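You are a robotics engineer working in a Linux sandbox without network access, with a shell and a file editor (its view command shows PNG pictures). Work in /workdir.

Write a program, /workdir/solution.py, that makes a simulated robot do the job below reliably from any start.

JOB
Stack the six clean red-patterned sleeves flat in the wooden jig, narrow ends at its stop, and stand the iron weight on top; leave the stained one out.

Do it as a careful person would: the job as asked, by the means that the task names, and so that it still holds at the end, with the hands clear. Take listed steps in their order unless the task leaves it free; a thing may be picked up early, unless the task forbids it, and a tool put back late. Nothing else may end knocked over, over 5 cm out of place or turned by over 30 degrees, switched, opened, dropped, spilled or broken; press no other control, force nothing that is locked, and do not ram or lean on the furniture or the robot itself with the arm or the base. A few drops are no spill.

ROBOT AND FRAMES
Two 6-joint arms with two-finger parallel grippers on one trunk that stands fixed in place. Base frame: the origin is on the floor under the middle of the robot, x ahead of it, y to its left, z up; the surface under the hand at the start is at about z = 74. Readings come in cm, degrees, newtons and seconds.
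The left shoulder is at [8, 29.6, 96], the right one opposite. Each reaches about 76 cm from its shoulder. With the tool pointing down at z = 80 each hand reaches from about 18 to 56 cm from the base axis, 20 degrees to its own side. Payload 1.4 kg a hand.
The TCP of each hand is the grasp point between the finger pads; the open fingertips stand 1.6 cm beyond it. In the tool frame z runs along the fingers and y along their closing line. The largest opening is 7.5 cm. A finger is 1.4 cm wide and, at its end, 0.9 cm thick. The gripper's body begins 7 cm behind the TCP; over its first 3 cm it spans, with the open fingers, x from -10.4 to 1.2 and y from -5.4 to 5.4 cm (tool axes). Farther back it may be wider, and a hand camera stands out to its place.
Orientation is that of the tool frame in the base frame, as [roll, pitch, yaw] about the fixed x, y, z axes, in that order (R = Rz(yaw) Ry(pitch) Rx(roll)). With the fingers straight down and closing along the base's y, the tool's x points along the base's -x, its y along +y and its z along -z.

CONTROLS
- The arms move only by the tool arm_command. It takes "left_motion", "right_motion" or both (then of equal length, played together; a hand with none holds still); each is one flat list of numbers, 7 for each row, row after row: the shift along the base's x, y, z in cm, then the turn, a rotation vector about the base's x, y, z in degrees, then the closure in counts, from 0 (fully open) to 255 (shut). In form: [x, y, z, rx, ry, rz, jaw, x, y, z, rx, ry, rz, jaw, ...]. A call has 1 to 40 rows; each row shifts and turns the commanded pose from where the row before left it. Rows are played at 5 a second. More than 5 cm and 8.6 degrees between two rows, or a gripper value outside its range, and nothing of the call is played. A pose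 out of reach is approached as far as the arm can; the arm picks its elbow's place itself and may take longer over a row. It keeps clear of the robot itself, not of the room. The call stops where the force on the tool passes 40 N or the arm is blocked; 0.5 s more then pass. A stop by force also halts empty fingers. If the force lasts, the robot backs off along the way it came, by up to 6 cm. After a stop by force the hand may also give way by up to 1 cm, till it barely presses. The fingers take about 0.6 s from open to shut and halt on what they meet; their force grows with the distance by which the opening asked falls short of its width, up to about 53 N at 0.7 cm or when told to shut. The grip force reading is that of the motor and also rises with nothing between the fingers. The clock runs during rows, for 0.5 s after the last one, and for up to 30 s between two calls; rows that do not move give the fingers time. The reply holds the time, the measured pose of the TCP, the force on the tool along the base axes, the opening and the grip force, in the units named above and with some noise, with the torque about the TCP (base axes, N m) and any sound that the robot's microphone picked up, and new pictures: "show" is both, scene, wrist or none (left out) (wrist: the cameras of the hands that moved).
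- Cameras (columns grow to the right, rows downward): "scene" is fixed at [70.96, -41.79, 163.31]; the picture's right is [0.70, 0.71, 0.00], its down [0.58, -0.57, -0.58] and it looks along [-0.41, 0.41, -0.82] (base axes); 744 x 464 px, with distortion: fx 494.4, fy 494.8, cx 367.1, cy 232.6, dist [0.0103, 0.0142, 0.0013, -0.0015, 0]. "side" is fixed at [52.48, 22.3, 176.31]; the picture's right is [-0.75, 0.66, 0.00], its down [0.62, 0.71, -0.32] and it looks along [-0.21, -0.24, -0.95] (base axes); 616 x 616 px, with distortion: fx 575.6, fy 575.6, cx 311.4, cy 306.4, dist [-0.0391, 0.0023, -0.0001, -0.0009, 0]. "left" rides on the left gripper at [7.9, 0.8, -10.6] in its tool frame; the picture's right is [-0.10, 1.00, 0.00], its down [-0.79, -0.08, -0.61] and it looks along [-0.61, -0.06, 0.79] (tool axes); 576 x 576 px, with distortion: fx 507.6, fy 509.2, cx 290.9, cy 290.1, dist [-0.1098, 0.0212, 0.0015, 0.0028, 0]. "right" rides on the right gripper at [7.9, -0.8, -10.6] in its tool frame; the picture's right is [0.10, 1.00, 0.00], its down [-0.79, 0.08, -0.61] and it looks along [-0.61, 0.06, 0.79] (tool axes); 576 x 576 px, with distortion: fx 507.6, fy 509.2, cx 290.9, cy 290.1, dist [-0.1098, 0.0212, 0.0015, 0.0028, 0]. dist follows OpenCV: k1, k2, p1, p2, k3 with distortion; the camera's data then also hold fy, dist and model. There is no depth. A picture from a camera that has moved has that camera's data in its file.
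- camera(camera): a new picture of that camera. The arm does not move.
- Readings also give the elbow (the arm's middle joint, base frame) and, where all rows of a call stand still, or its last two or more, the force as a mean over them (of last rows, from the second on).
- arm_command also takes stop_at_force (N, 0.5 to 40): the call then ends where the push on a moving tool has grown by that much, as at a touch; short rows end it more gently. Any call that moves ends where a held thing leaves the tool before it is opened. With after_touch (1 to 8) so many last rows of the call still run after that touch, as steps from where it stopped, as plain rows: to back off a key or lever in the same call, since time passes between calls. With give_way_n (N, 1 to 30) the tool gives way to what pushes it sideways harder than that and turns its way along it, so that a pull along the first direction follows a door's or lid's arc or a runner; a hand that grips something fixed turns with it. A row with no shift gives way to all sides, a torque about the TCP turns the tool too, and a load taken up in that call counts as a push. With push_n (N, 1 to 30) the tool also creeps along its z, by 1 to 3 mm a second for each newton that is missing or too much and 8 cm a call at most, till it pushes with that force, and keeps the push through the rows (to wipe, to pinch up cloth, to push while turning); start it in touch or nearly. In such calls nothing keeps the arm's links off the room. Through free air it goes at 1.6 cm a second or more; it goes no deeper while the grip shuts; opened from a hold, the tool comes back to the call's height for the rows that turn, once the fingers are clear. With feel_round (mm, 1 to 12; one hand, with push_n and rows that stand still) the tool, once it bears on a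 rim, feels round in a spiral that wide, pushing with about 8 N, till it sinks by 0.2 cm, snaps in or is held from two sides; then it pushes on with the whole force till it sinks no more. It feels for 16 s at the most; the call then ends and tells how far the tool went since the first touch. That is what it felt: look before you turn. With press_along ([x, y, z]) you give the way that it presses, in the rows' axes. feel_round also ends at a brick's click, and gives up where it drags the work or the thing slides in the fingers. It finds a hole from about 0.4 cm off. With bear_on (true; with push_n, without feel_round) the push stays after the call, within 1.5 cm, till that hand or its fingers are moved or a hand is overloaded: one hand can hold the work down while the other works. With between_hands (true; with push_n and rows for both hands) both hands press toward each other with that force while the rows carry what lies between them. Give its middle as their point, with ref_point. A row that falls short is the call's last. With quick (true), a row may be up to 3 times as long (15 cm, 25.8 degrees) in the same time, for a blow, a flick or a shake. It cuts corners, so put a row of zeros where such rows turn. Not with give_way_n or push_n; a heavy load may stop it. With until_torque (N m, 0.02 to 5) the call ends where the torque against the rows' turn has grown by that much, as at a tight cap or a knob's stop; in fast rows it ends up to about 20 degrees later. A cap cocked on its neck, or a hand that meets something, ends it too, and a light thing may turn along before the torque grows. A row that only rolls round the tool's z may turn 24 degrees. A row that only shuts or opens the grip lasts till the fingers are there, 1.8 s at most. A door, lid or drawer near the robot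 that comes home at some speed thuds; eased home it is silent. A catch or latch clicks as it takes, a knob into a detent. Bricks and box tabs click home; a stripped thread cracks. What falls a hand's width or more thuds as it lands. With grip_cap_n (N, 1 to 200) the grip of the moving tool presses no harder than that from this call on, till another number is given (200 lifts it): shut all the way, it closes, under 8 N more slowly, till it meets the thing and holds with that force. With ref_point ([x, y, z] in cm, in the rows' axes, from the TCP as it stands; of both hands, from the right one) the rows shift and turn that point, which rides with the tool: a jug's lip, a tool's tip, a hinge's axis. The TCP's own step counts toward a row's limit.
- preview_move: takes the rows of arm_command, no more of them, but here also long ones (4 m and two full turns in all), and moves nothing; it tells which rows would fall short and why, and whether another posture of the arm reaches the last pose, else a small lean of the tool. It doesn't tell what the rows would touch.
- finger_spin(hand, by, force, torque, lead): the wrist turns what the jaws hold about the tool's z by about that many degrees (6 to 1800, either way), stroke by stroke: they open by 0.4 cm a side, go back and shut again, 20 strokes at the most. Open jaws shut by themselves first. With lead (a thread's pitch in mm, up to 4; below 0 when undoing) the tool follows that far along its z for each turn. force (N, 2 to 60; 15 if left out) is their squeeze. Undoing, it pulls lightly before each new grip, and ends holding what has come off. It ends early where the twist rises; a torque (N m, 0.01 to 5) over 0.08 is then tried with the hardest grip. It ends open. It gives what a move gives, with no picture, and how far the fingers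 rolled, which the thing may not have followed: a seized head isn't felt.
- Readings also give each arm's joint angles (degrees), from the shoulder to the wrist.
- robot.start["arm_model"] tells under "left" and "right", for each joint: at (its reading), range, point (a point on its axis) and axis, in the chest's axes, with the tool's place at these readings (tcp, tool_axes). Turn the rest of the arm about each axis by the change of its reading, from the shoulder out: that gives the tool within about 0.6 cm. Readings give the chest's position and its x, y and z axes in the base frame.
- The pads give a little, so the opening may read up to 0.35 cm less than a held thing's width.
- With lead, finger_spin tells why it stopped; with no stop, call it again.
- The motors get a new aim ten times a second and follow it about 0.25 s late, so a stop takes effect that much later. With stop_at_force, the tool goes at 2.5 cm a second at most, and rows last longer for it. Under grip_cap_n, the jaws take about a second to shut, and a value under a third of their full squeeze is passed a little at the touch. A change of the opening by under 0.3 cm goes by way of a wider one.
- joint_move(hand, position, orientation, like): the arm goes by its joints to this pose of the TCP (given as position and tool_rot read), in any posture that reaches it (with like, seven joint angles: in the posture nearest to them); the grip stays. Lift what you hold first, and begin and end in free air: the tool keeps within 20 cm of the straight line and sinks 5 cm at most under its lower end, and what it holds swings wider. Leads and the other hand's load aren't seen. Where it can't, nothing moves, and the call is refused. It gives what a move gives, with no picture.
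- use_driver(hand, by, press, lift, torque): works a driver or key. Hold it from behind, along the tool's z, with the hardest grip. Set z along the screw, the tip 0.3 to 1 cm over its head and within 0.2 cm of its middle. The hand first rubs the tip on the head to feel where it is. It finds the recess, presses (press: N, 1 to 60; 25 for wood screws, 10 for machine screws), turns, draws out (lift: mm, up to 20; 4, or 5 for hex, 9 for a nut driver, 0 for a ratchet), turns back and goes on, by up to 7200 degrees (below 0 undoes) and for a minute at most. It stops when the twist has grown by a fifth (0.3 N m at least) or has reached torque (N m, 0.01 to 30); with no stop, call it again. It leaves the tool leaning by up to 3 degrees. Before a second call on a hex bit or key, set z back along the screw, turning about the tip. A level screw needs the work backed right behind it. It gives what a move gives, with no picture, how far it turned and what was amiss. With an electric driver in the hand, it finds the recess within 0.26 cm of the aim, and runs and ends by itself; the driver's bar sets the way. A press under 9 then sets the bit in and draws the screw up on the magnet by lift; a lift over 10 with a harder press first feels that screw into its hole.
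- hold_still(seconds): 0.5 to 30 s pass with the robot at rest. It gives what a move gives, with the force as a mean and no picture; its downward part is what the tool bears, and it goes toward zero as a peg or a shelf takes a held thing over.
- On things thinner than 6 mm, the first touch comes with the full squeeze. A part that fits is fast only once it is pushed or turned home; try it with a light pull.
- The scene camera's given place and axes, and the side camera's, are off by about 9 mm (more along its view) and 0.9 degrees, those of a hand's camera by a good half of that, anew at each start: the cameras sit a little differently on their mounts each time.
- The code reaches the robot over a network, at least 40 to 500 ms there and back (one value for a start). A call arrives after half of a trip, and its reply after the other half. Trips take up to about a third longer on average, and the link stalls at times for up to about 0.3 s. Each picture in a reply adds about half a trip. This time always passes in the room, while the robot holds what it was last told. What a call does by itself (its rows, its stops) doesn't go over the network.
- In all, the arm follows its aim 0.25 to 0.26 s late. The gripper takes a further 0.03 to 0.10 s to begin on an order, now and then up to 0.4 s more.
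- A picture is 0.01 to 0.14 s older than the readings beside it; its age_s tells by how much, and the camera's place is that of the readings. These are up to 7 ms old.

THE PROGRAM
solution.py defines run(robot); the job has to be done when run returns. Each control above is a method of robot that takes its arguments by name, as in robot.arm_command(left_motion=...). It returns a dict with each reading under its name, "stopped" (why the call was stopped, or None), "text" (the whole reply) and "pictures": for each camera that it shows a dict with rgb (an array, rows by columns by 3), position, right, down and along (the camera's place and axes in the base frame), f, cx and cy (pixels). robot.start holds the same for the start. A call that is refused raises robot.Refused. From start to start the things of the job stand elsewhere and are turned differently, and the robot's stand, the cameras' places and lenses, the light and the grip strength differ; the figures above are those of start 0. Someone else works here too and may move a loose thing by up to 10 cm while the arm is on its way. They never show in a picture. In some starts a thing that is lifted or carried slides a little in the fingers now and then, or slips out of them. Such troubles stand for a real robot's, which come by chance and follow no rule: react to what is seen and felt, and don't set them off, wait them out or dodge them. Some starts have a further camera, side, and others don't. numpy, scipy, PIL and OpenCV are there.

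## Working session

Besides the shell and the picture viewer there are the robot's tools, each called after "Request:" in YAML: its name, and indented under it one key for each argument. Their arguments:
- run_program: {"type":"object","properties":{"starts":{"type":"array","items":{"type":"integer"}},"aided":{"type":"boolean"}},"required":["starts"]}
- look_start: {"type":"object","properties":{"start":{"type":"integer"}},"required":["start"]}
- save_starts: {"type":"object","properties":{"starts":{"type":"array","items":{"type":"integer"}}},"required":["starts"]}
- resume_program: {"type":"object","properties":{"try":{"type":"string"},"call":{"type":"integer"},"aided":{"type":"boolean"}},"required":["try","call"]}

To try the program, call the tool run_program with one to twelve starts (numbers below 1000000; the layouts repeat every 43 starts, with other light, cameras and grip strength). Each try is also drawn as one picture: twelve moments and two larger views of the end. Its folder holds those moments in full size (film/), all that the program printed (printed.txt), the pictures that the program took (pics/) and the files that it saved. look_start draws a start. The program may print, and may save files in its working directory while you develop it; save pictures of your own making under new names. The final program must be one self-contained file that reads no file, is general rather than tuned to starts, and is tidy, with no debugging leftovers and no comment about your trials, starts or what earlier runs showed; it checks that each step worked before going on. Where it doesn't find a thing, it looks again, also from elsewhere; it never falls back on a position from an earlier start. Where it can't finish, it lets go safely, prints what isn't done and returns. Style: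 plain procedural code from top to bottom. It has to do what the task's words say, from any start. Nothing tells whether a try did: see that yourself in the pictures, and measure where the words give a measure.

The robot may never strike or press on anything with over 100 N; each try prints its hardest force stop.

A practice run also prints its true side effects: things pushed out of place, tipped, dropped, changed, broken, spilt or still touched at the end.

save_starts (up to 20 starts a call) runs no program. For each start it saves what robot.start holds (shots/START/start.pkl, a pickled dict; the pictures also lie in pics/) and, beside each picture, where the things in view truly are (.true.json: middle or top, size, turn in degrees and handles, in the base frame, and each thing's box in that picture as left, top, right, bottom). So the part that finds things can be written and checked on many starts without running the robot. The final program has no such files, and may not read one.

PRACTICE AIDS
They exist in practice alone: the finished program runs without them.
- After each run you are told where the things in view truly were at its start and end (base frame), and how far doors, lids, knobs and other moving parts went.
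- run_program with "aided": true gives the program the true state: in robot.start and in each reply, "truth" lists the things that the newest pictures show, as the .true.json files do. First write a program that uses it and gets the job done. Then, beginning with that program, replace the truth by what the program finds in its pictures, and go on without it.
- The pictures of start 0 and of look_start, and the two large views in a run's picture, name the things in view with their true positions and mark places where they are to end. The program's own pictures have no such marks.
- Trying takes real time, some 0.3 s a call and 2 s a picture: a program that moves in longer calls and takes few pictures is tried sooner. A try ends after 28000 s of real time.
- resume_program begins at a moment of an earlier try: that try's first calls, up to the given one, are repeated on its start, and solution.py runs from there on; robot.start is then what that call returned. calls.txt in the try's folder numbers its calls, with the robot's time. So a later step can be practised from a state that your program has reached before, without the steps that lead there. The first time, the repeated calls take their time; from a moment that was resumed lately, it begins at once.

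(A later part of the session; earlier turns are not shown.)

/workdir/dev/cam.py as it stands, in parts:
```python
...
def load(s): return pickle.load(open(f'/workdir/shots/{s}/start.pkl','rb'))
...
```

```bash
cd /workdir; sed -n 760,1064p solution.py; ls dev
```

```text
            job["row"][k] = absolute(job["jig"], (x - grip, y + 6, 0))
            return False
    del job["row"][k]
    return True


def lay(arm, job, grip):
    """Bring the held sleeve down between the fences, a little back where they are wider apart, and slide it up to the stop.

    It keeps to the near side: an edge on a near fence can be tucked in, but paper pushed into a far fence kinks."""
    way = [(4, -3, 8.5, 53), (2.5, -5, 5.5, 59), (1.0, -4.0, 3.4, 63), (-0.4, -3.5, 2.5, 61), (-0.4, -6.8, 2.5, 61), (-0.4, -7.5, 5, 61)]
    way = [tip_at(job["jig"], (grip + x, y, z), (tilt, RAKE, EDGE_YAW)) for x, y, z, tilt in way]
    move(arm, way[:3], step=1.5)
    move(arm, way[3:4], step=0.8)
    move(arm, [], 2, rest=3)
    move(arm, way[4:], step=1.2, rest=2, show="wrist")
    job["stacked"] += 1
    if look(arm, job, 0.87, depth=1) is not None:
        job["bias at jig"] = arm["bias"]


def paper_share(view, job, x, y, z):
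    """The share of paper along lines of points in the jig's frame."""
    points = outof(job["jig"], np.stack(np.broadcast_arrays(x, y, z), -1))
    seen = shows(view, points)
    return (sample(view["maps"][PAPER], project(view, points)) * seen).sum(-1) / np.maximum(seen.sum(-1), 6)


def stack_faults(view, job):
    """How much of each fence's top is under paper, by side and end, and how far the paper stands out at the wide end.

    A raised corner seems to stand out too, so the part of that end counts that does so least."""
    x = np.linspace(*FENCES.T, 16, axis=1)
    covered = paper_share(view, job, x, np.reshape([-1, 1], (2, 1, 1)) * (3.85 + 0.12 * x), FENCE_TOP)
    lines = np.broadcast_arrays(np.arange(24, 34, 0.1), span(4, 1)[:, None], DECK + 0.04 * job["stacked"] + 0.15)
    ends = 24 + 0.1 * (sample(view["maps"][PAPER], project(view, outof(job["jig"], np.dstack(lines)))) > 0.5).sum(1)
    return covered, np.percentile(ends, 25) - 26.75


def on_stop(right, job):
    """Whether a narrow end has ridden up onto the stop."""
    share = paper_share(look_at_jig(right, job, 3, 22, (10, 13, 17)), job, -0.3, span(2.7, 0.3), FENCE_TOP)
    return share > 0.3


def tuck(arm, job, side, x, beyond):
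    """Through the gap between the fences, push a sleeve's edge inward until it is this far beyond its place."""
    jig, tilt, edge = job["jig"], (0, -8, 0), 2.8 + 0.12 * x + 1.0 - beyond
    move(arm, [tip_at(jig, (15, side * 9, z), tilt) for z in (6, 1)], 0)
    deck = touch(arm, jig, (15, side * 9, -1.8), tilt) + DECK - TOP
    move(arm, [tip_at(jig, p, tilt) for p in ((15, side * 9, deck + 1), (x, side * 8.5, deck + 0.6))], step=1)
    for y in (edge + 1.2, edge):
        move(arm, [tip_at(jig, (x, side * y, deck + 0.5), tilt)], step=0.6)
    move(arm, [tip_at(jig, (x, side * (edge + 1.5), deck + z), tilt) for z in (1, 6)], step=2, rest=0)


def settle(right, job):
    """Check that the top sleeve lies flat between the fences and at the stop, and nudge it until it does."""
    jig, level, tucks, drags = job["jig"], 0.1 * job["stacked"], 0, 0
    for _ in range(9):
        covered, gap = stack_faults(look_at_jig(right, job), job)
        if covered.max() > 0.3 + 0.05 * tucks:
            side, end = np.unravel_index(covered.argmax(), covered.shape)
            tuck(right, job, (-1, 1)[side], (12.3, 15.3)[end], 0.3 + 0.3 * tucks)
            tucks += 1
        elif on_stop(right, job):
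            drag(right, jig, absolute(jig, (1.4, 0, 0)), (12, 0, 0), level, 0.7)
        elif gap > 0.4 + 0.25 * drags:
            drag(right, absolute(jig, (min(gap, 1.6), 0, 0)), absolute(jig, (-0.15, 0, 0)), (7 + 2 * (drags % 2), 0, 0), level, 0.7)
            drags += gap < 1.6
        else:
            return
    raise Unfinished("a sleeve does not lie flat at the stop")


def make_room(right, job):
    move(right, [tip_at(job["jig"], (8, -14, 14), (40, 0, -14))], 7.5, rest=0)


def awkward(right, job, k):
    """Whether sleeve k lies too far off, too much askew, or too near the jig or the stained sleeve to be scooped."""
    _, y, yaw = relative(job["jig"], absolute(job["row"][k], (14, 0, 0)))
    site, edge_yaw = scoop_site(job, k)
    far = y > 47 or y > STATION + 2.5 and not reaches(right, tip_at(site, (0, 2, -0.5), (30, RAKE, edge_yaw), SCOOP_GAP), 3.5)
    return far or abs(yaw) > 15 or y < (PARKING + 11.5 if min(job["row"]) < k else PARKING - 1.5)


def stack_sleeve(right, left, job, k):
    """Take sleeve k to the jig, unless it is stained."""
    for attempt in range(10):
        if attempt in (4, 7) or awkward(right, job, k):
            make_room(right, job)
            slide(left, job, k, min(STATION, ROW[k]))
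        if blot(find_sleeve(right, job, k), job["row"][k]) > 2.5:
            return
        grip = None if awkward(right, job, k) else scoop(right, job, k)
        if grip is not None and bring(right, job, k, grip):
            lay(right, job, grip)
            settle(right, job)
            return
    raise Unfinished("sleeve %d of the row could not be picked up" % (k + 1))


def stack_sleeves(right, left, job):
    """Stack the clean sleeves from the top of the row down. The stained one is slid off those under it, and back afterward."""
    left["home"] = np.array([32, job["jig"][1] + 54, 99]), DOWN
    withdraw(left)
    for k in range(len(ROW)):
        stack_sleeve(right, left, job, k)
        if k in job["row"] and k < len(ROW) - 1:
            make_room(right, job)
            slide(left, job, k, PARKING)
    make_room(right, job)
    for k in job["row"]:
        slide(left, job, k, ROW[k])


# ---------------------------------------------------------------- weight

def camera_clear(job, place, axes):
    camera = place + axes @ [7.9, 0, -10.6]
    gaps = [np.hypot(max(0, -cv2.pointPolygonTest(part["corners"][:, :2].astype(np.float32), tuple(camera[:2]), True)), max(0, camera[2] - part["high"]))
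            for part in things(job, margin=0)]
    return min(gaps + [camera[2] - TOP]) > 2.8 and (camera[0] > 22 or camera[2] > 90)


def stance(arm, job, foot, lean):
    """Tool axes with this lean in which the arm can hold the standing weight with its camera clear of everything, or None."""
    knob = foot + KNOB
    for swing in (0, 12, -12, 24, -24, 36, -36, 50, -50):
        axes = turn(z=bearing(arm, knob) + swing) @ turn(y=-lean) @ DOWN
        if all(camera_clear(job, knob - back * axes[:, 2], axes) for back in (0, 2, 4)) and reaches(arm, (knob + [0, 0, 2], axes), 3):
            return axes
    return None


def plan_weight(arms, job, foot, goal):
    """The arm that can carry the weight most upright, and its tool axes for taking it and for setting it down; or None."""
    for lean, arm in itertools.product((15, 25, 33, 40, 45, 50), arms):
        taking, setting = stance(arm, job, foot, lean), stance(arm, job, goal, lean)
        if taking is not None and setting is not None:
            return arm, taking, setting
    return None


def weight_in(view, job, goal):
    """Where the view shows the weight's foot, on the table or on the stack, and how well it matches."""
    foot, match = spot_weight(view, outof(job["jig"], (34, 12, TOP)), (28, 45))
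    x, y, _ = into(job["jig"], foot)
    if x < 27 and abs(y) < 8:
        foot, match = spot_weight(view, (foot[0], foot[1], goal[2]), (3, 3), 0.3)
    return foot, match


def find_weight(arms, job, goal, thorough):
    """Look for the weight with the scene camera, and in doubt also with the right hand's, turned to each side above the jig."""
    for arm in arms:
        withdraw(arm)
    view = scene_view(arms[0]["robot"])
    found = [weight_in(dict(view, place=view["place"] + job["scene_shift"]), job, goal)]
    if thorough or found[0][1] < 0.65:
        for heading in (-12, 10, 32, 54):
            move(arms[0], [tip_at(job["jig"], (20, -4, 18), (0, -22, heading))], 7.5, rest=2, show="wrist")
            found.append(weight_in(hand_view(arms[0]), job, goal))
        withdraw(arms[0])
    foot, match = max(found, key=lambda sighting: sighting[1])
    if match < 0.5:
        raise Unfinished("the weight is not found")
    return foot


def see_weight(arm, foot, axes, back, room):
    """Look from this far back at the weight. Returns its foot, if it shows within this room of where it is expected."""
    move(arm, [(foot + KNOB - back * axes[:, 2], axes)], step=2, rest=2, show="wrist")
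    view = hand_view(arm)
    knob, match = fit_weight(view, spot_weight(view, foot, (room, room))[0])
    near = (np.abs(knob - KNOB - foot) < (room + 1, room + 1, 4)).all()
    return knob - KNOB if near and match > 0.7 else None


def grip_knob(arm, knob, axes):
    """Shut the fingers on the knob. Tells whether they hold it."""
    move(arm, [(knob - 1.5 * axes[:, 2], axes)], step=1.2)
    arrive(arm, (knob, axes), 0.35, step=0.8)
    move(arm, [], 0, rest=5)
    return 2 < arm["gap"] < 3.3


def carry(arm, job, knob, axes):
    """Bring the held knob just above this place, low and if possible through the jig's open end. Tells whether it is still held.

    The first lift only takes up the load, and shows by how much the arm sags under it."""
    place, taking = arm["place"], arm["axes"]
    gate = outof(job["jig"], (32, 0, knob[2] + 3.5)), taking
    by_gate = into(job["jig"], place)[0] > 28 and reaches(arm, gate)
    legs = [([(place + [0, 0, 7], taking)], 1.2), ([(place + [0, 0, 5.5], taking)] + [gate] * int(by_gate) + [(knob + [0, 0, 4], axes)], 1.6)]
    for poses, step in legs + [([(knob + [0, 0, height], axes)], 0.8) for height in (2.5, 1.2)]:
        if arm["gap"] > 1:
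            move(arm, poses, step=step)
    return arm["gap"] > 1


def set_down(arm):
    """Sink by the shoulder alone until the load stands, so that no other joint shoves it sideways."""
    q = arm["motors"] + arm["bias"]
    sink = np.array([0, 0.3 / -forward(arm, q)[2][2, 1], 0, 0, 0, 0])
    for k in range(2, 50):
        pose = forward(arm, q + k * sink)[:2]
        move(arm, [pose], free=False)
        if arm["place"][2] > pose[0][2] + 0.5:
            break


def draw_near(arms, foot):
    """Slide a distant weight toward the nearest shoulder, with the shut fingertips pressed on its knob. Tells whether it was seen.

    The hand leans far out for this, and is rolled to keep its camera off the table."""
    arm = min(arms, key=lambda arm: np.linalg.norm(from_shoulder(arm, foot)))
    distance, away = np.linalg.norm(from_shoulder(arm, foot)), outward(arm, foot)
    if distance < 62:
        raise Unfinished("the weight cannot be gripped where it stands")
    axes = turn(z=bearing(arm, foot)) @ turn(y=-48 - 27 * ramp(distance, 66, 75)) @ DOWN @ turn(z=60)
    move(arm, [(foot + KNOB - 10 * axes[:, 2] + [0, 0, 7], axes)], 7.5, rest=0)
    for back, room in ((10, 9), (5, 2)):
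        foot = see_weight(arm, foot, axes, back, room)
        if foot is None:
            return False
    top = foot + [0, 0, 4.4] - 1.6 * axes[:, 2]
    if not reaches(arm, (top, axes), 0):
        raise Unfinished("the weight is out of reach")
    move(arm, [(top - 2 * away + [0, 0, 2.2], axes)], 0, step=1.2)
    arrive(arm, (top + [0, 0, 1.7], axes), 0.4, step=0.8)
    move(arm, [(top, axes)], step=0.8, free=False)
    lead, rates = arm["lead"], forward(arm, arm["motors"])[2][2]
    arm["lead"] = lead - 2.5 * PLAY * rates / (PLAY @ rates ** 2)
    move(arm, [(top - back * away, axes) for back in (0.3, 6.5)], step=0.8, free=False)
    arm["lead"] = lead
    move(arm, [(arm["place"] - back * away + [0, 0, up], axes) for back, up in ((0, 2), (3, 5))], step=1.2)
    return True


def fetch(arms, job, rough, goal):
    """Carry the weight from about this place to the goal, or draw it nearer if it stands too far off. Tells whether it was seen."""
    plan = plan_weight(arms, job, rough, goal)
    if plan is None:
        return draw_near(arms, rough)
    arm, taking, setting = plan
    move(arm, [(goal + KNOB - 7 * setting[:, 2] + [0, 0, 2], setting)], 7.5, rest=2, show="wrist")
    look(arm, job)
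    move(arm, [(rough + KNOB - 10 * taking[:, 2] + [0, 0, 4], taking)], rest=0)
    foot = see_weight(arm, rough, taking, 10, 9)
    if foot is None:
        return False
    plan = plan_weight([arm], job, np.r_[foot[:2], rough[2]], goal)
    if plan is None:
        return draw_near([arm], foot)
    arm, taking, setting = plan
    foot = see_weight(arm, foot, taking, 3.5, 2)
    if foot is None:
        return False
    hold = KNOB + [0, 0, 0.7 * taking[2, 2] ** 2]
    if grip_knob(arm, foot + hold, taking) and carry(arm, job, goal + hold + outward(arm, goal), setting):
        set_down(arm)
    let_go(arm)
    return True


def place_weight(arms, job):
    """Move the weight until the scene camera shows it standing on the middle of the stack."""
    goal = outof(job["jig"], (13.8, 0, DECK + 0.1 * job["stacked"] + 0.2))
    missed = 0
    for attempt in range(12):
        rough = find_weight(arms, job, goal, missed > 1)
        if np.linalg.norm(rough - goal) < 1.7 + 0.15 * attempt:
            return
        missed = 0 if fetch(arms, job, rough, goal) else missed + 1
    raise Unfinished("the weight does not stand on the middle of the stack")


# ---------------------------------------------------------------- the job

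def clear_away(arm):
    if arm["opening"] == 0 and arm["gap"] > HELD:
        set_down(arm)
        let_go(arm)
    withdraw(arm)


def run(robot):
    right, left = new_arm(robot, "right", (27, -45, 98)), new_arm(robot, "left", (30, 29, 98))
    undone = "stacking the clean sleeves and standing the weight on them"
    try:
        withdraw(left)
        withdraw(right)
        job = find_jig(right)
        stack_sleeves(right, left, job)
        undone = "standing the weight on the stack"
        place_weight((right, left), job)
    except (Unfinished, robot.Refused) as reason:
        print("Not done: %s, because %s." % (undone, reason))
    for arm in (right, left):
        try:
            clear_away(arm)
        except (Unfinished, robot.Refused) as reason:
            print("Not done: taking the %s hand clear, because %s." % (arm["name"], reason))
__pycache__
a.jpg
a.png
b.png
ba.py
brief.sh
build.sh
c1.png
c3.png
cam.py
cand.py
col.py
comp.py
core.py
counter.txt
cr0.png
cr1.png
cr2.png
crease_rows.pkl
creases.py
creases2.py
crop.py
dbg.py
diag.py
dragstat.py
dragstats.py
e1.py
exp.py
final.sh
firstlook.py
firstlook2.py
g1.py
held_rows.pkl
heldstats.py
kin.py
kinkstats.py
ktiles.py
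lay_rows.pkl
laystat.py
laystats.py
lib.py
m1.png
mat.py
mkw.sh
mont.py
motion.py
o.py
onelook.py
p1.py
p2.py
p2_033.py
p3.py
p3_033.py
p4.py
p4_033.py
p4_amp.py
p4_block.py
p4_far.py
p4_lay.py
p4_lay2.py
p4_lay3.py
p4_lean.py
p4_low.py
p4_probe.py
p4_snag.py
p4_stack.py
p4_stages.py
p4_state.py
p4_tilt.py
r2.py
r3.py
reach.py
refit.py
regress.py
sag.py
scoopstat.py
shapes.py
show.sh
snags.py
snags2.py
sol_054.py
stiff.py
sub.py
sum.sh
t1.py
t2.py
t3.py
t4.py
t5.py
t6.py
t7.py
t8.py
t_anchor.py
t_anchor2.py
t_drag.py
t_drag0.py
t_snag.py
t_tuck.py
t_weight.py
t_x.py
tops.py
tops2.py
trk.py
v2.py
variant.txt
wfit.py
wt2.py
x.py
zoom.py
```

```bash
cd /workdir; tail -32 runs/111_start34034/calls.txt | cut -c1-260; ls runs/111_start34034/pics | tail -16; grep -n -i -E "stop(ped)?[^_]" runs/111_start26026/calls.txt runs/111_start33033/calls.txt | cut -c1-300 | head; cp solution.py final_111.py
```

```text
173 293.2 s arm_command
174 295.0 s arm_command
175 296.2 s arm_command
176 297.5 s arm_command
177 298.7 s arm_command
178 300.3 s arm_command
179 301.5 s arm_command
180 304.1 s arm_command
181 305.8 s arm_command
182 308.1 s arm_command
183 309.4 s arm_command
184 310.7 s arm_command
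185 311.7 s arm_command
186 312.9 s arm_command
187 314.5 s arm_command
188 316.3 s arm_command
189 317.5 s arm_command
190 319.6 s arm_command
191 322.2 s arm_command
192 324.9 s arm_command
193 326.2 s arm_command
194 327.3 s arm_command
195 328.7 s arm_command
196 330.5 s arm_command
197 332.3 s arm_command
198 333.4 s arm_command
199 334.4 s arm_command
200 336.8 s arm_command
201 339.2 s arm_command
202 341.8 s arm_command
203 345.6 s arm_command
204 347.4 s arm_command
199_left.json
199_left.png
208_left.json
208_left.png
217_left.json
217_left.png
226_left.json
226_left.png
227_left.json
227_left.png
237_left.json
237_left.png
238_left.json
238_left.png
239_left.json
239_left.png
```

View /workdir/runs/111_start34034/film.png

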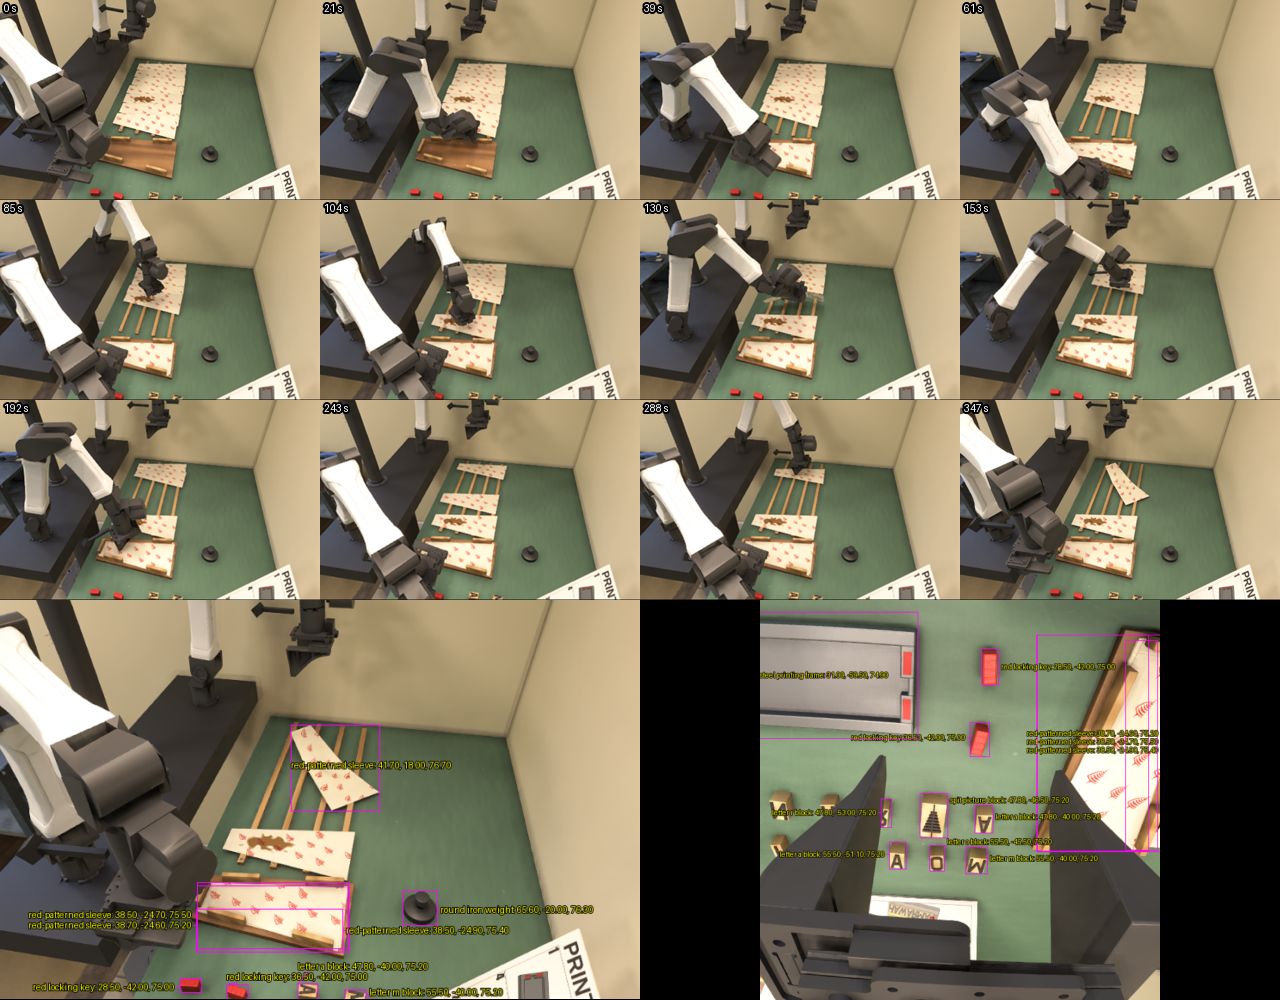

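```bash
cd /workdir; python3 - <<'E'
import glob,os
from PIL import Image, ImageDraw
d='runs/111_start34034/pics/'
ns=['199','208','217','226','227','237','238','239']
m=Image.new('RGB',(1600,800))
for i,n in enumerate(ns):
    im=Image.open(d+n+'_left.png').resize((400,400))
    ImageDraw.Draw(im).text((4,4),n,fill=(255,255,0))
    m.paste(im,((i%4)*400,(i//4)*400))
m.save('/tmp/v/fail.png')
fs=sorted(glob.glob('runs/111_start*/film.png'))
W,H=400,250
m=Image.new('RGB',(W*4,H*3))
for i,f in enumerate(fs):
    im=Image.open(f).crop((960,400,1280,600)).resize((W,H),Image.LANCZOS)
    ImageDraw.Draw(im).text((60,4),f.split('start')[1].split('/')[0],fill=(255,255,0))
    m.paste(im,((i%4)*W,(i//4)*H))
m.save('/tmp/v/ends111.png')
import json
import numpy as np
# right-hand pictures per try, with the camera's place, to tell the kinds of look apart
for f in fs:
    r=os.path.dirname(f)
    ps=sorted(glob.glob(r+'/pics/*_right.json'))
    out=[]
    for p in ps:
        j=json.load(open(p)); pos=j['position']
        out.append('%s(%d,%d,%d)'%(os.path.basename(p)[:3],*np.round(pos)))
    print(r[-5:],len(ps),'left',len(glob.glob(r+'/pics/*_left.json')),'scene',len(glob.glob(r+'/pics/*_scene.json')))
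    if r.endswith('23023'): print(' '.join(out))
E
cat dev/tops2.py | head -50
```

```text
23023 33 left 16 scene 4
000(19,-46,107) 003(28,-34,96) 004(32,-40,85) 006(28,-24,92) 026(31,-40,84) 027(26,-35,93) 029(26,-36,96) 030(28,-16,93) 050(31,-40,85) 052(26,-35,93) 053(26,-36,96) 054(28,-9,93) 090(28,-3,93) 110(31,-41,84) 112(26,-35,93) 113(26,-36,95) 124(27,-34,93) 126(26,-36,95) 127(28,5,93) 148(31,-41,85) 149(26,-34,93) 150(26,-36,96) 183(27,-9,93) 200(31,-40,85) 202(26,-34,93) 203(26,-36,96) 233(27,-10,93) 251(31,-40,85) 252(26,-35,93) 253(26,-36,96) 277(25,-28,88) 279(49,-21,89) 280(53,-21,82)
24024 34 left 18 scene 4
25025 31 left 16 scene 4
26026 37 left 18 scene 5
27027 33 left 15 scene 4
28028 39 left 20 scene 4
29029 33 left 23 scene 5
30030 37 left 15 scene 4
31031 37 left 16 scene 4
32032 35 left 15 scene 4
33033 31 left 22 scene 4
34034 26 left 16 scene 2
import pickle,numpy as np
src=open('/workdir/dev/p1.py').read()
exec(src); np.set_printoptions(precision=2,suppress=True,linewidth=220)
for run,last,view,job in pickle.load(open('/workdir/dev/checks.pkl','rb')):
    rgb=view['lens']['rgb']; sm=cv2.GaussianBlur(rgb.astype(np.float32),(0,0),0.8)
    level=np.log(sm+4); spots=cv2.blur(level,(9,9))[::4,::4].reshape(-1,3); gr=spots@[-0.7,1,-0.3]; ref=np.median(spots[gr>np.percentile(gr,92)],0)
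    x=np.linspace(*FENCES.T,16,axis=1)
    def col(y,z,sel):
        P=outof(job['jig'],np.stack(np.broadcast_arrays(x,y,z),-1))[sel]; uv=project(view,P); ok=shows(view,P)
        c=np.array([sample(sm[...,k],uv) for k in range(3)]).T[ok]; c=np.median(c,0); r,g,b=np.log(c+4)-ref
        return '%s %5.2f %5.2f'%(c.round().astype(int),r-g,b-g)
    print(run[5:],last,(np.exp(ref)-4).round().astype(int),'| top',col(-(3.85+.12*x),FENCE_TOP,1),'|',col((3.85+.12*x),FENCE_TOP,0),'| paper',col(0*x,DECK+.3,1),'|',col(0*x,DECK+.3,0))
```

View /tmp/v/fail.png

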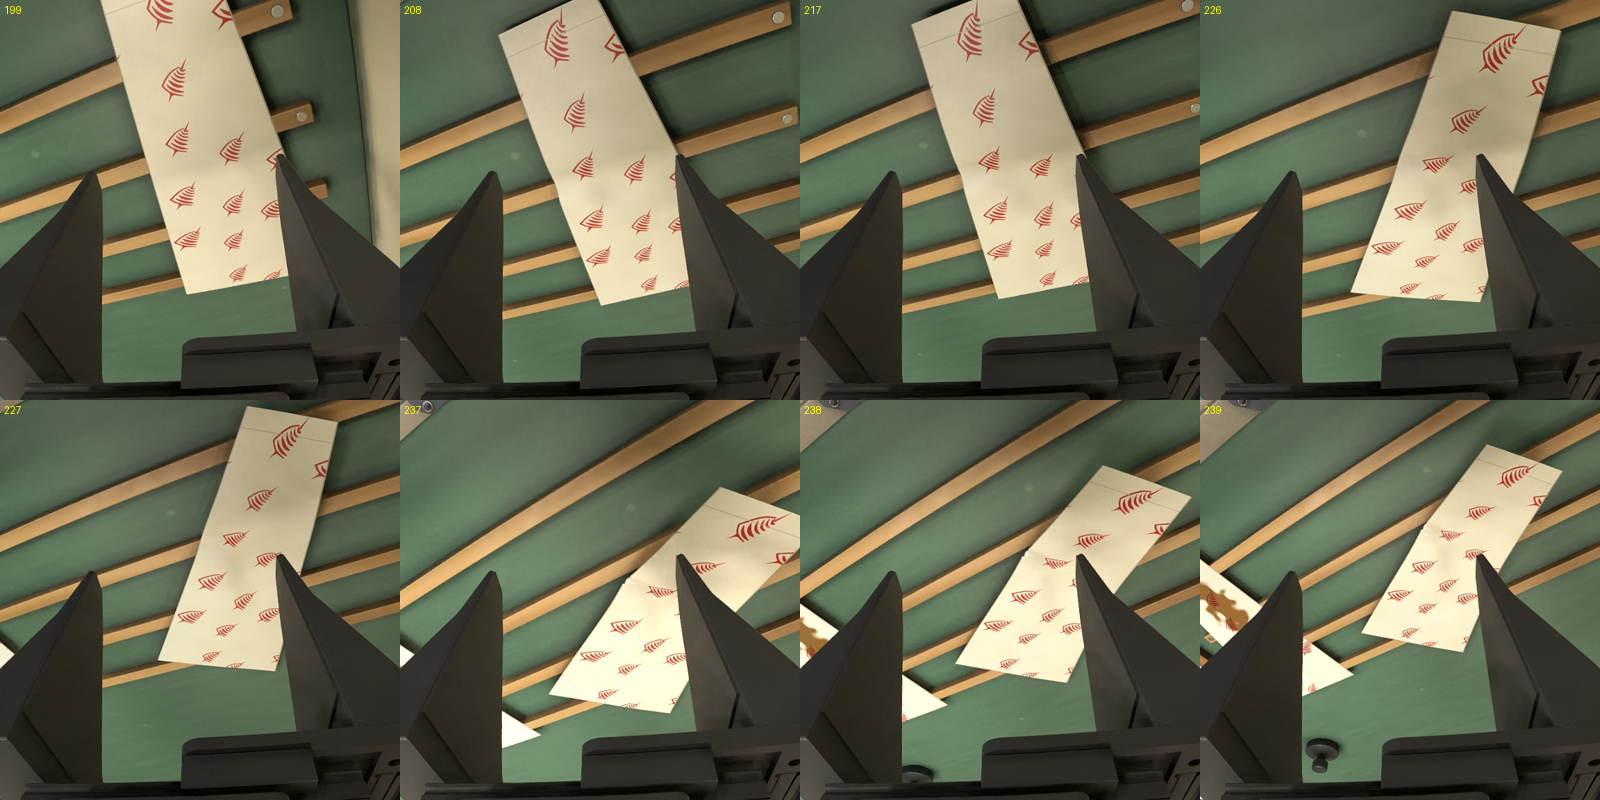

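View /tmp/v/ends111.png

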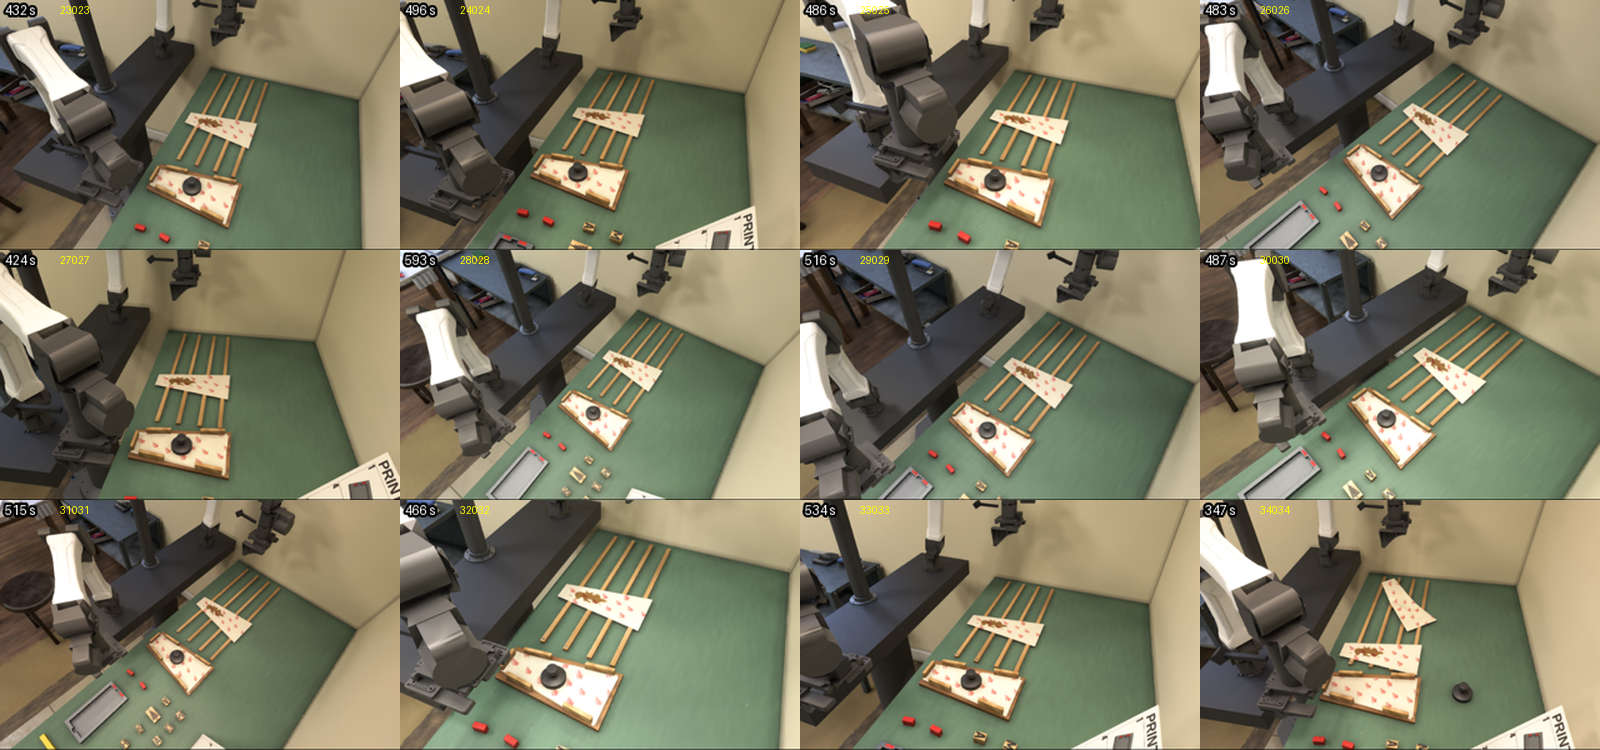

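```bash
cd /workdir; python3 - <<'E'
import glob,os,json
import numpy as np
from PIL import Image, ImageDraw
rs=sorted(glob.glob('runs/111_start*'))
S=150
m=Image.new('RGB',(S*12,S*6))
for c,r in enumerate(rs):
    ps=sorted(glob.glob(r+'/pics/*_right.json'))
    P=[np.array(json.load(open(p))['position']) for p in ps]
    lay0=P[2]
    s='';lays=[]
    for i,(p,pos) in enumerate(zip(ps,P)):
        if i<3: continue
        if abs(pos[1]-lay0[1])<3 and pos[2]<87.5 and abs(pos[0]-lay0[0])<4: s+='L';lays.append(i)
        elif pos[1]-lay0[1]>13 and pos[2]>90 and abs(pos[0]-lay0[0])<10: s+=' r'
        elif 2<pos[1]-lay0[1]<9 and pos[2]>90: s+='j' if pos[2]<94.5 else 's'
        else: s+='?'
    print(r[-5:],s)
    for k,i in enumerate(lays[:6]):
        im=Image.open(ps[i+1].replace('.json','.png')).resize((S,S),Image.LANCZOS)
        ImageDraw.Draw(im).text((2,2),r[-5:]+' '+os.path.basename(ps[i+1])[:3],fill=(255,255,0))
        m.paste(im,(c*S,k*S))
m.save('/tmp/v/lays.png')
m=Image.new('RGB',(1600,750))
for row,st in enumerate(('26026','29029','33033')):
    r='runs/111_start'+st
    sc=sorted(glob.glob(r+'/pics/*_scene.png'))[1:]
    for k,p in enumerate(sc):
        im=Image.open(p).resize((400,250)); ImageDraw.Draw(im).text((2,2),st+' '+os.path.basename(p),fill=(255,255,0)); m.paste(im,(k*400,row*250))
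    print(st,[os.path.basename(p)[:-4] for p in sorted(glob.glob(r+'/pics/*.png'))[-11:]])
m.save('/tmp/v/w.png')
E
```

```text
23023  rLjs rLjs r rLjsjs rLjs rLjs rLjs???
24024  rLjs rLjs r rLjs rLjjsjs rLjs rLjsjj?
25025  rLjs rLjs r rLjs rLjs rLjs rLjs???
26026  rLjs rLjsjs r rLjs rLjs rLjsjs rLjs?????
27027  rLjs rLjs r rLjs rLjsjs rLjs rLjs???
28028  rLjs rLjsjs r rLjsjs rLjsjs rLjs rLjsjsj??
29029  rLjs rLjs r rLjs rLjs rLjsjs rLjs???
30030  rLjs rLjsjsjsjs r rLjs rLjs rLjs rLjs???
31031  rLjs rLjs r rLjs rLjsjs rLjsjs rLssjs?j?
32032  rLjs rLjs r rLjs rLjsjs rLjs rLjsjsj??
33033  rLjs rLjs r rLjs rLjs rLjs rLjs???
34034  rLjs rLjs r rLjs rLjsjs rLjs
26026 ['277_left', '286_left', '296_left', '299_scene', '301_right', '302_right', '309_scene', '310_right', '312_right', '313_right', '333_scene']
29029 ['288_left', '296_left', '300_scene', '301_left', '303_left', '304_left', '306_scene', '307_right', '309_right', '310_right', '330_scene']
33033 ['281_right', '282_right', '283_right', '285_left', '295_left', '303_left', '307_scene', '308_right', '310_right', '311_right', '330_scene']
```

View /tmp/v/lays.png

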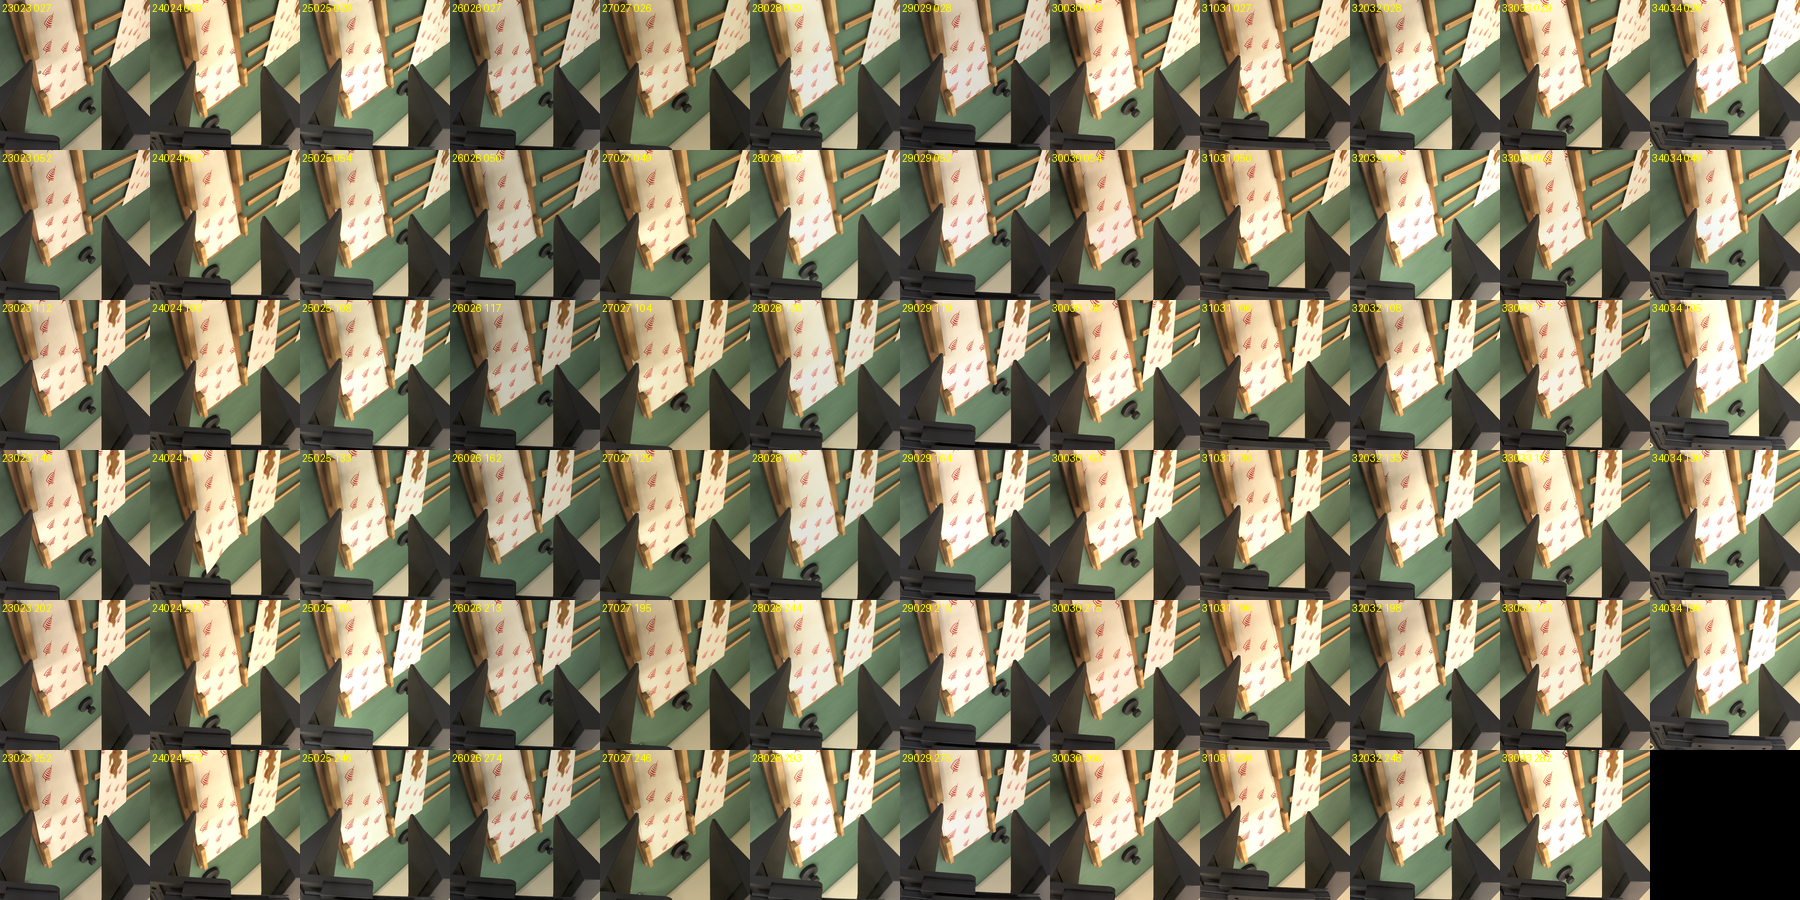

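View /tmp/v/w.png

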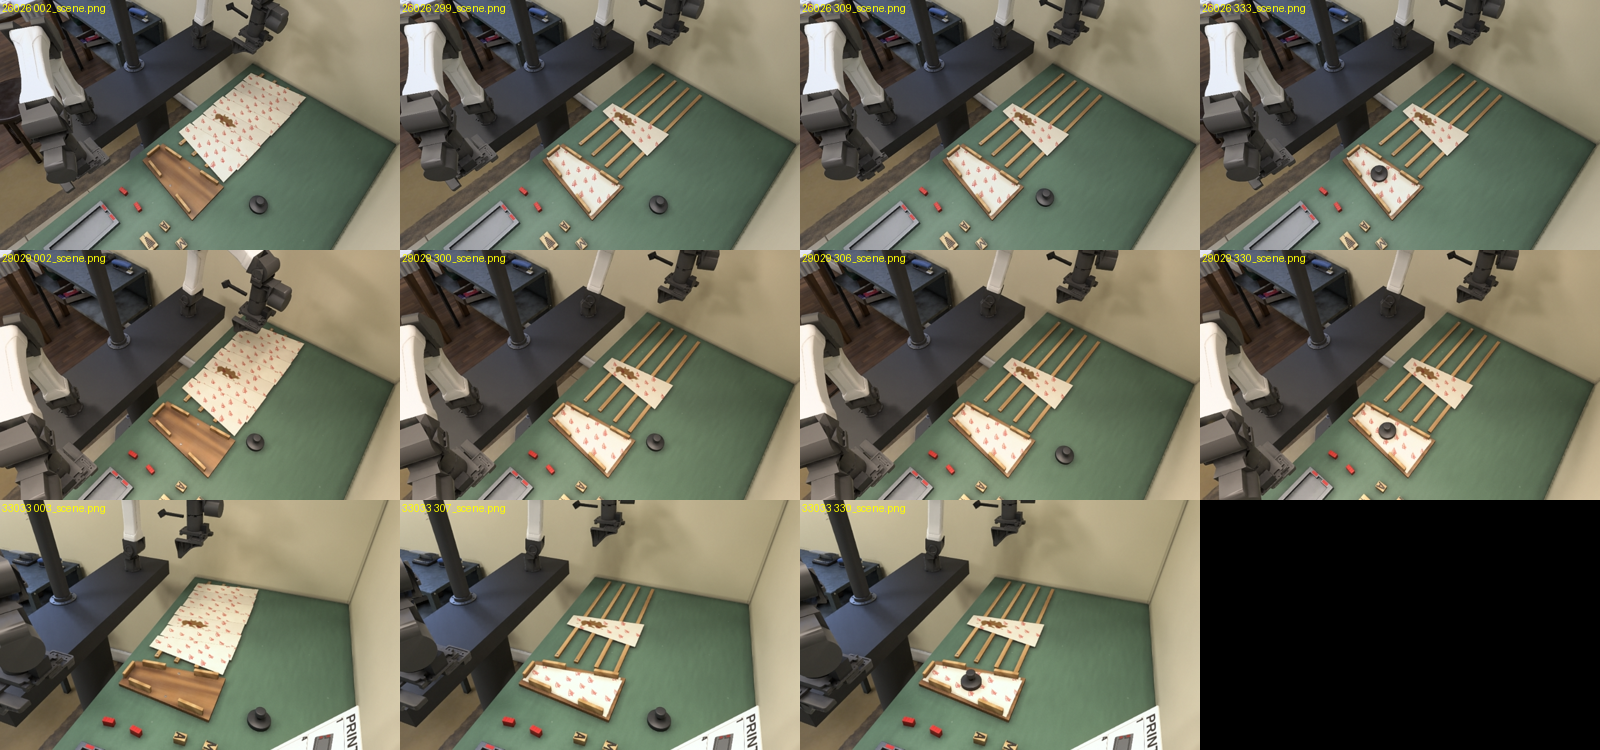

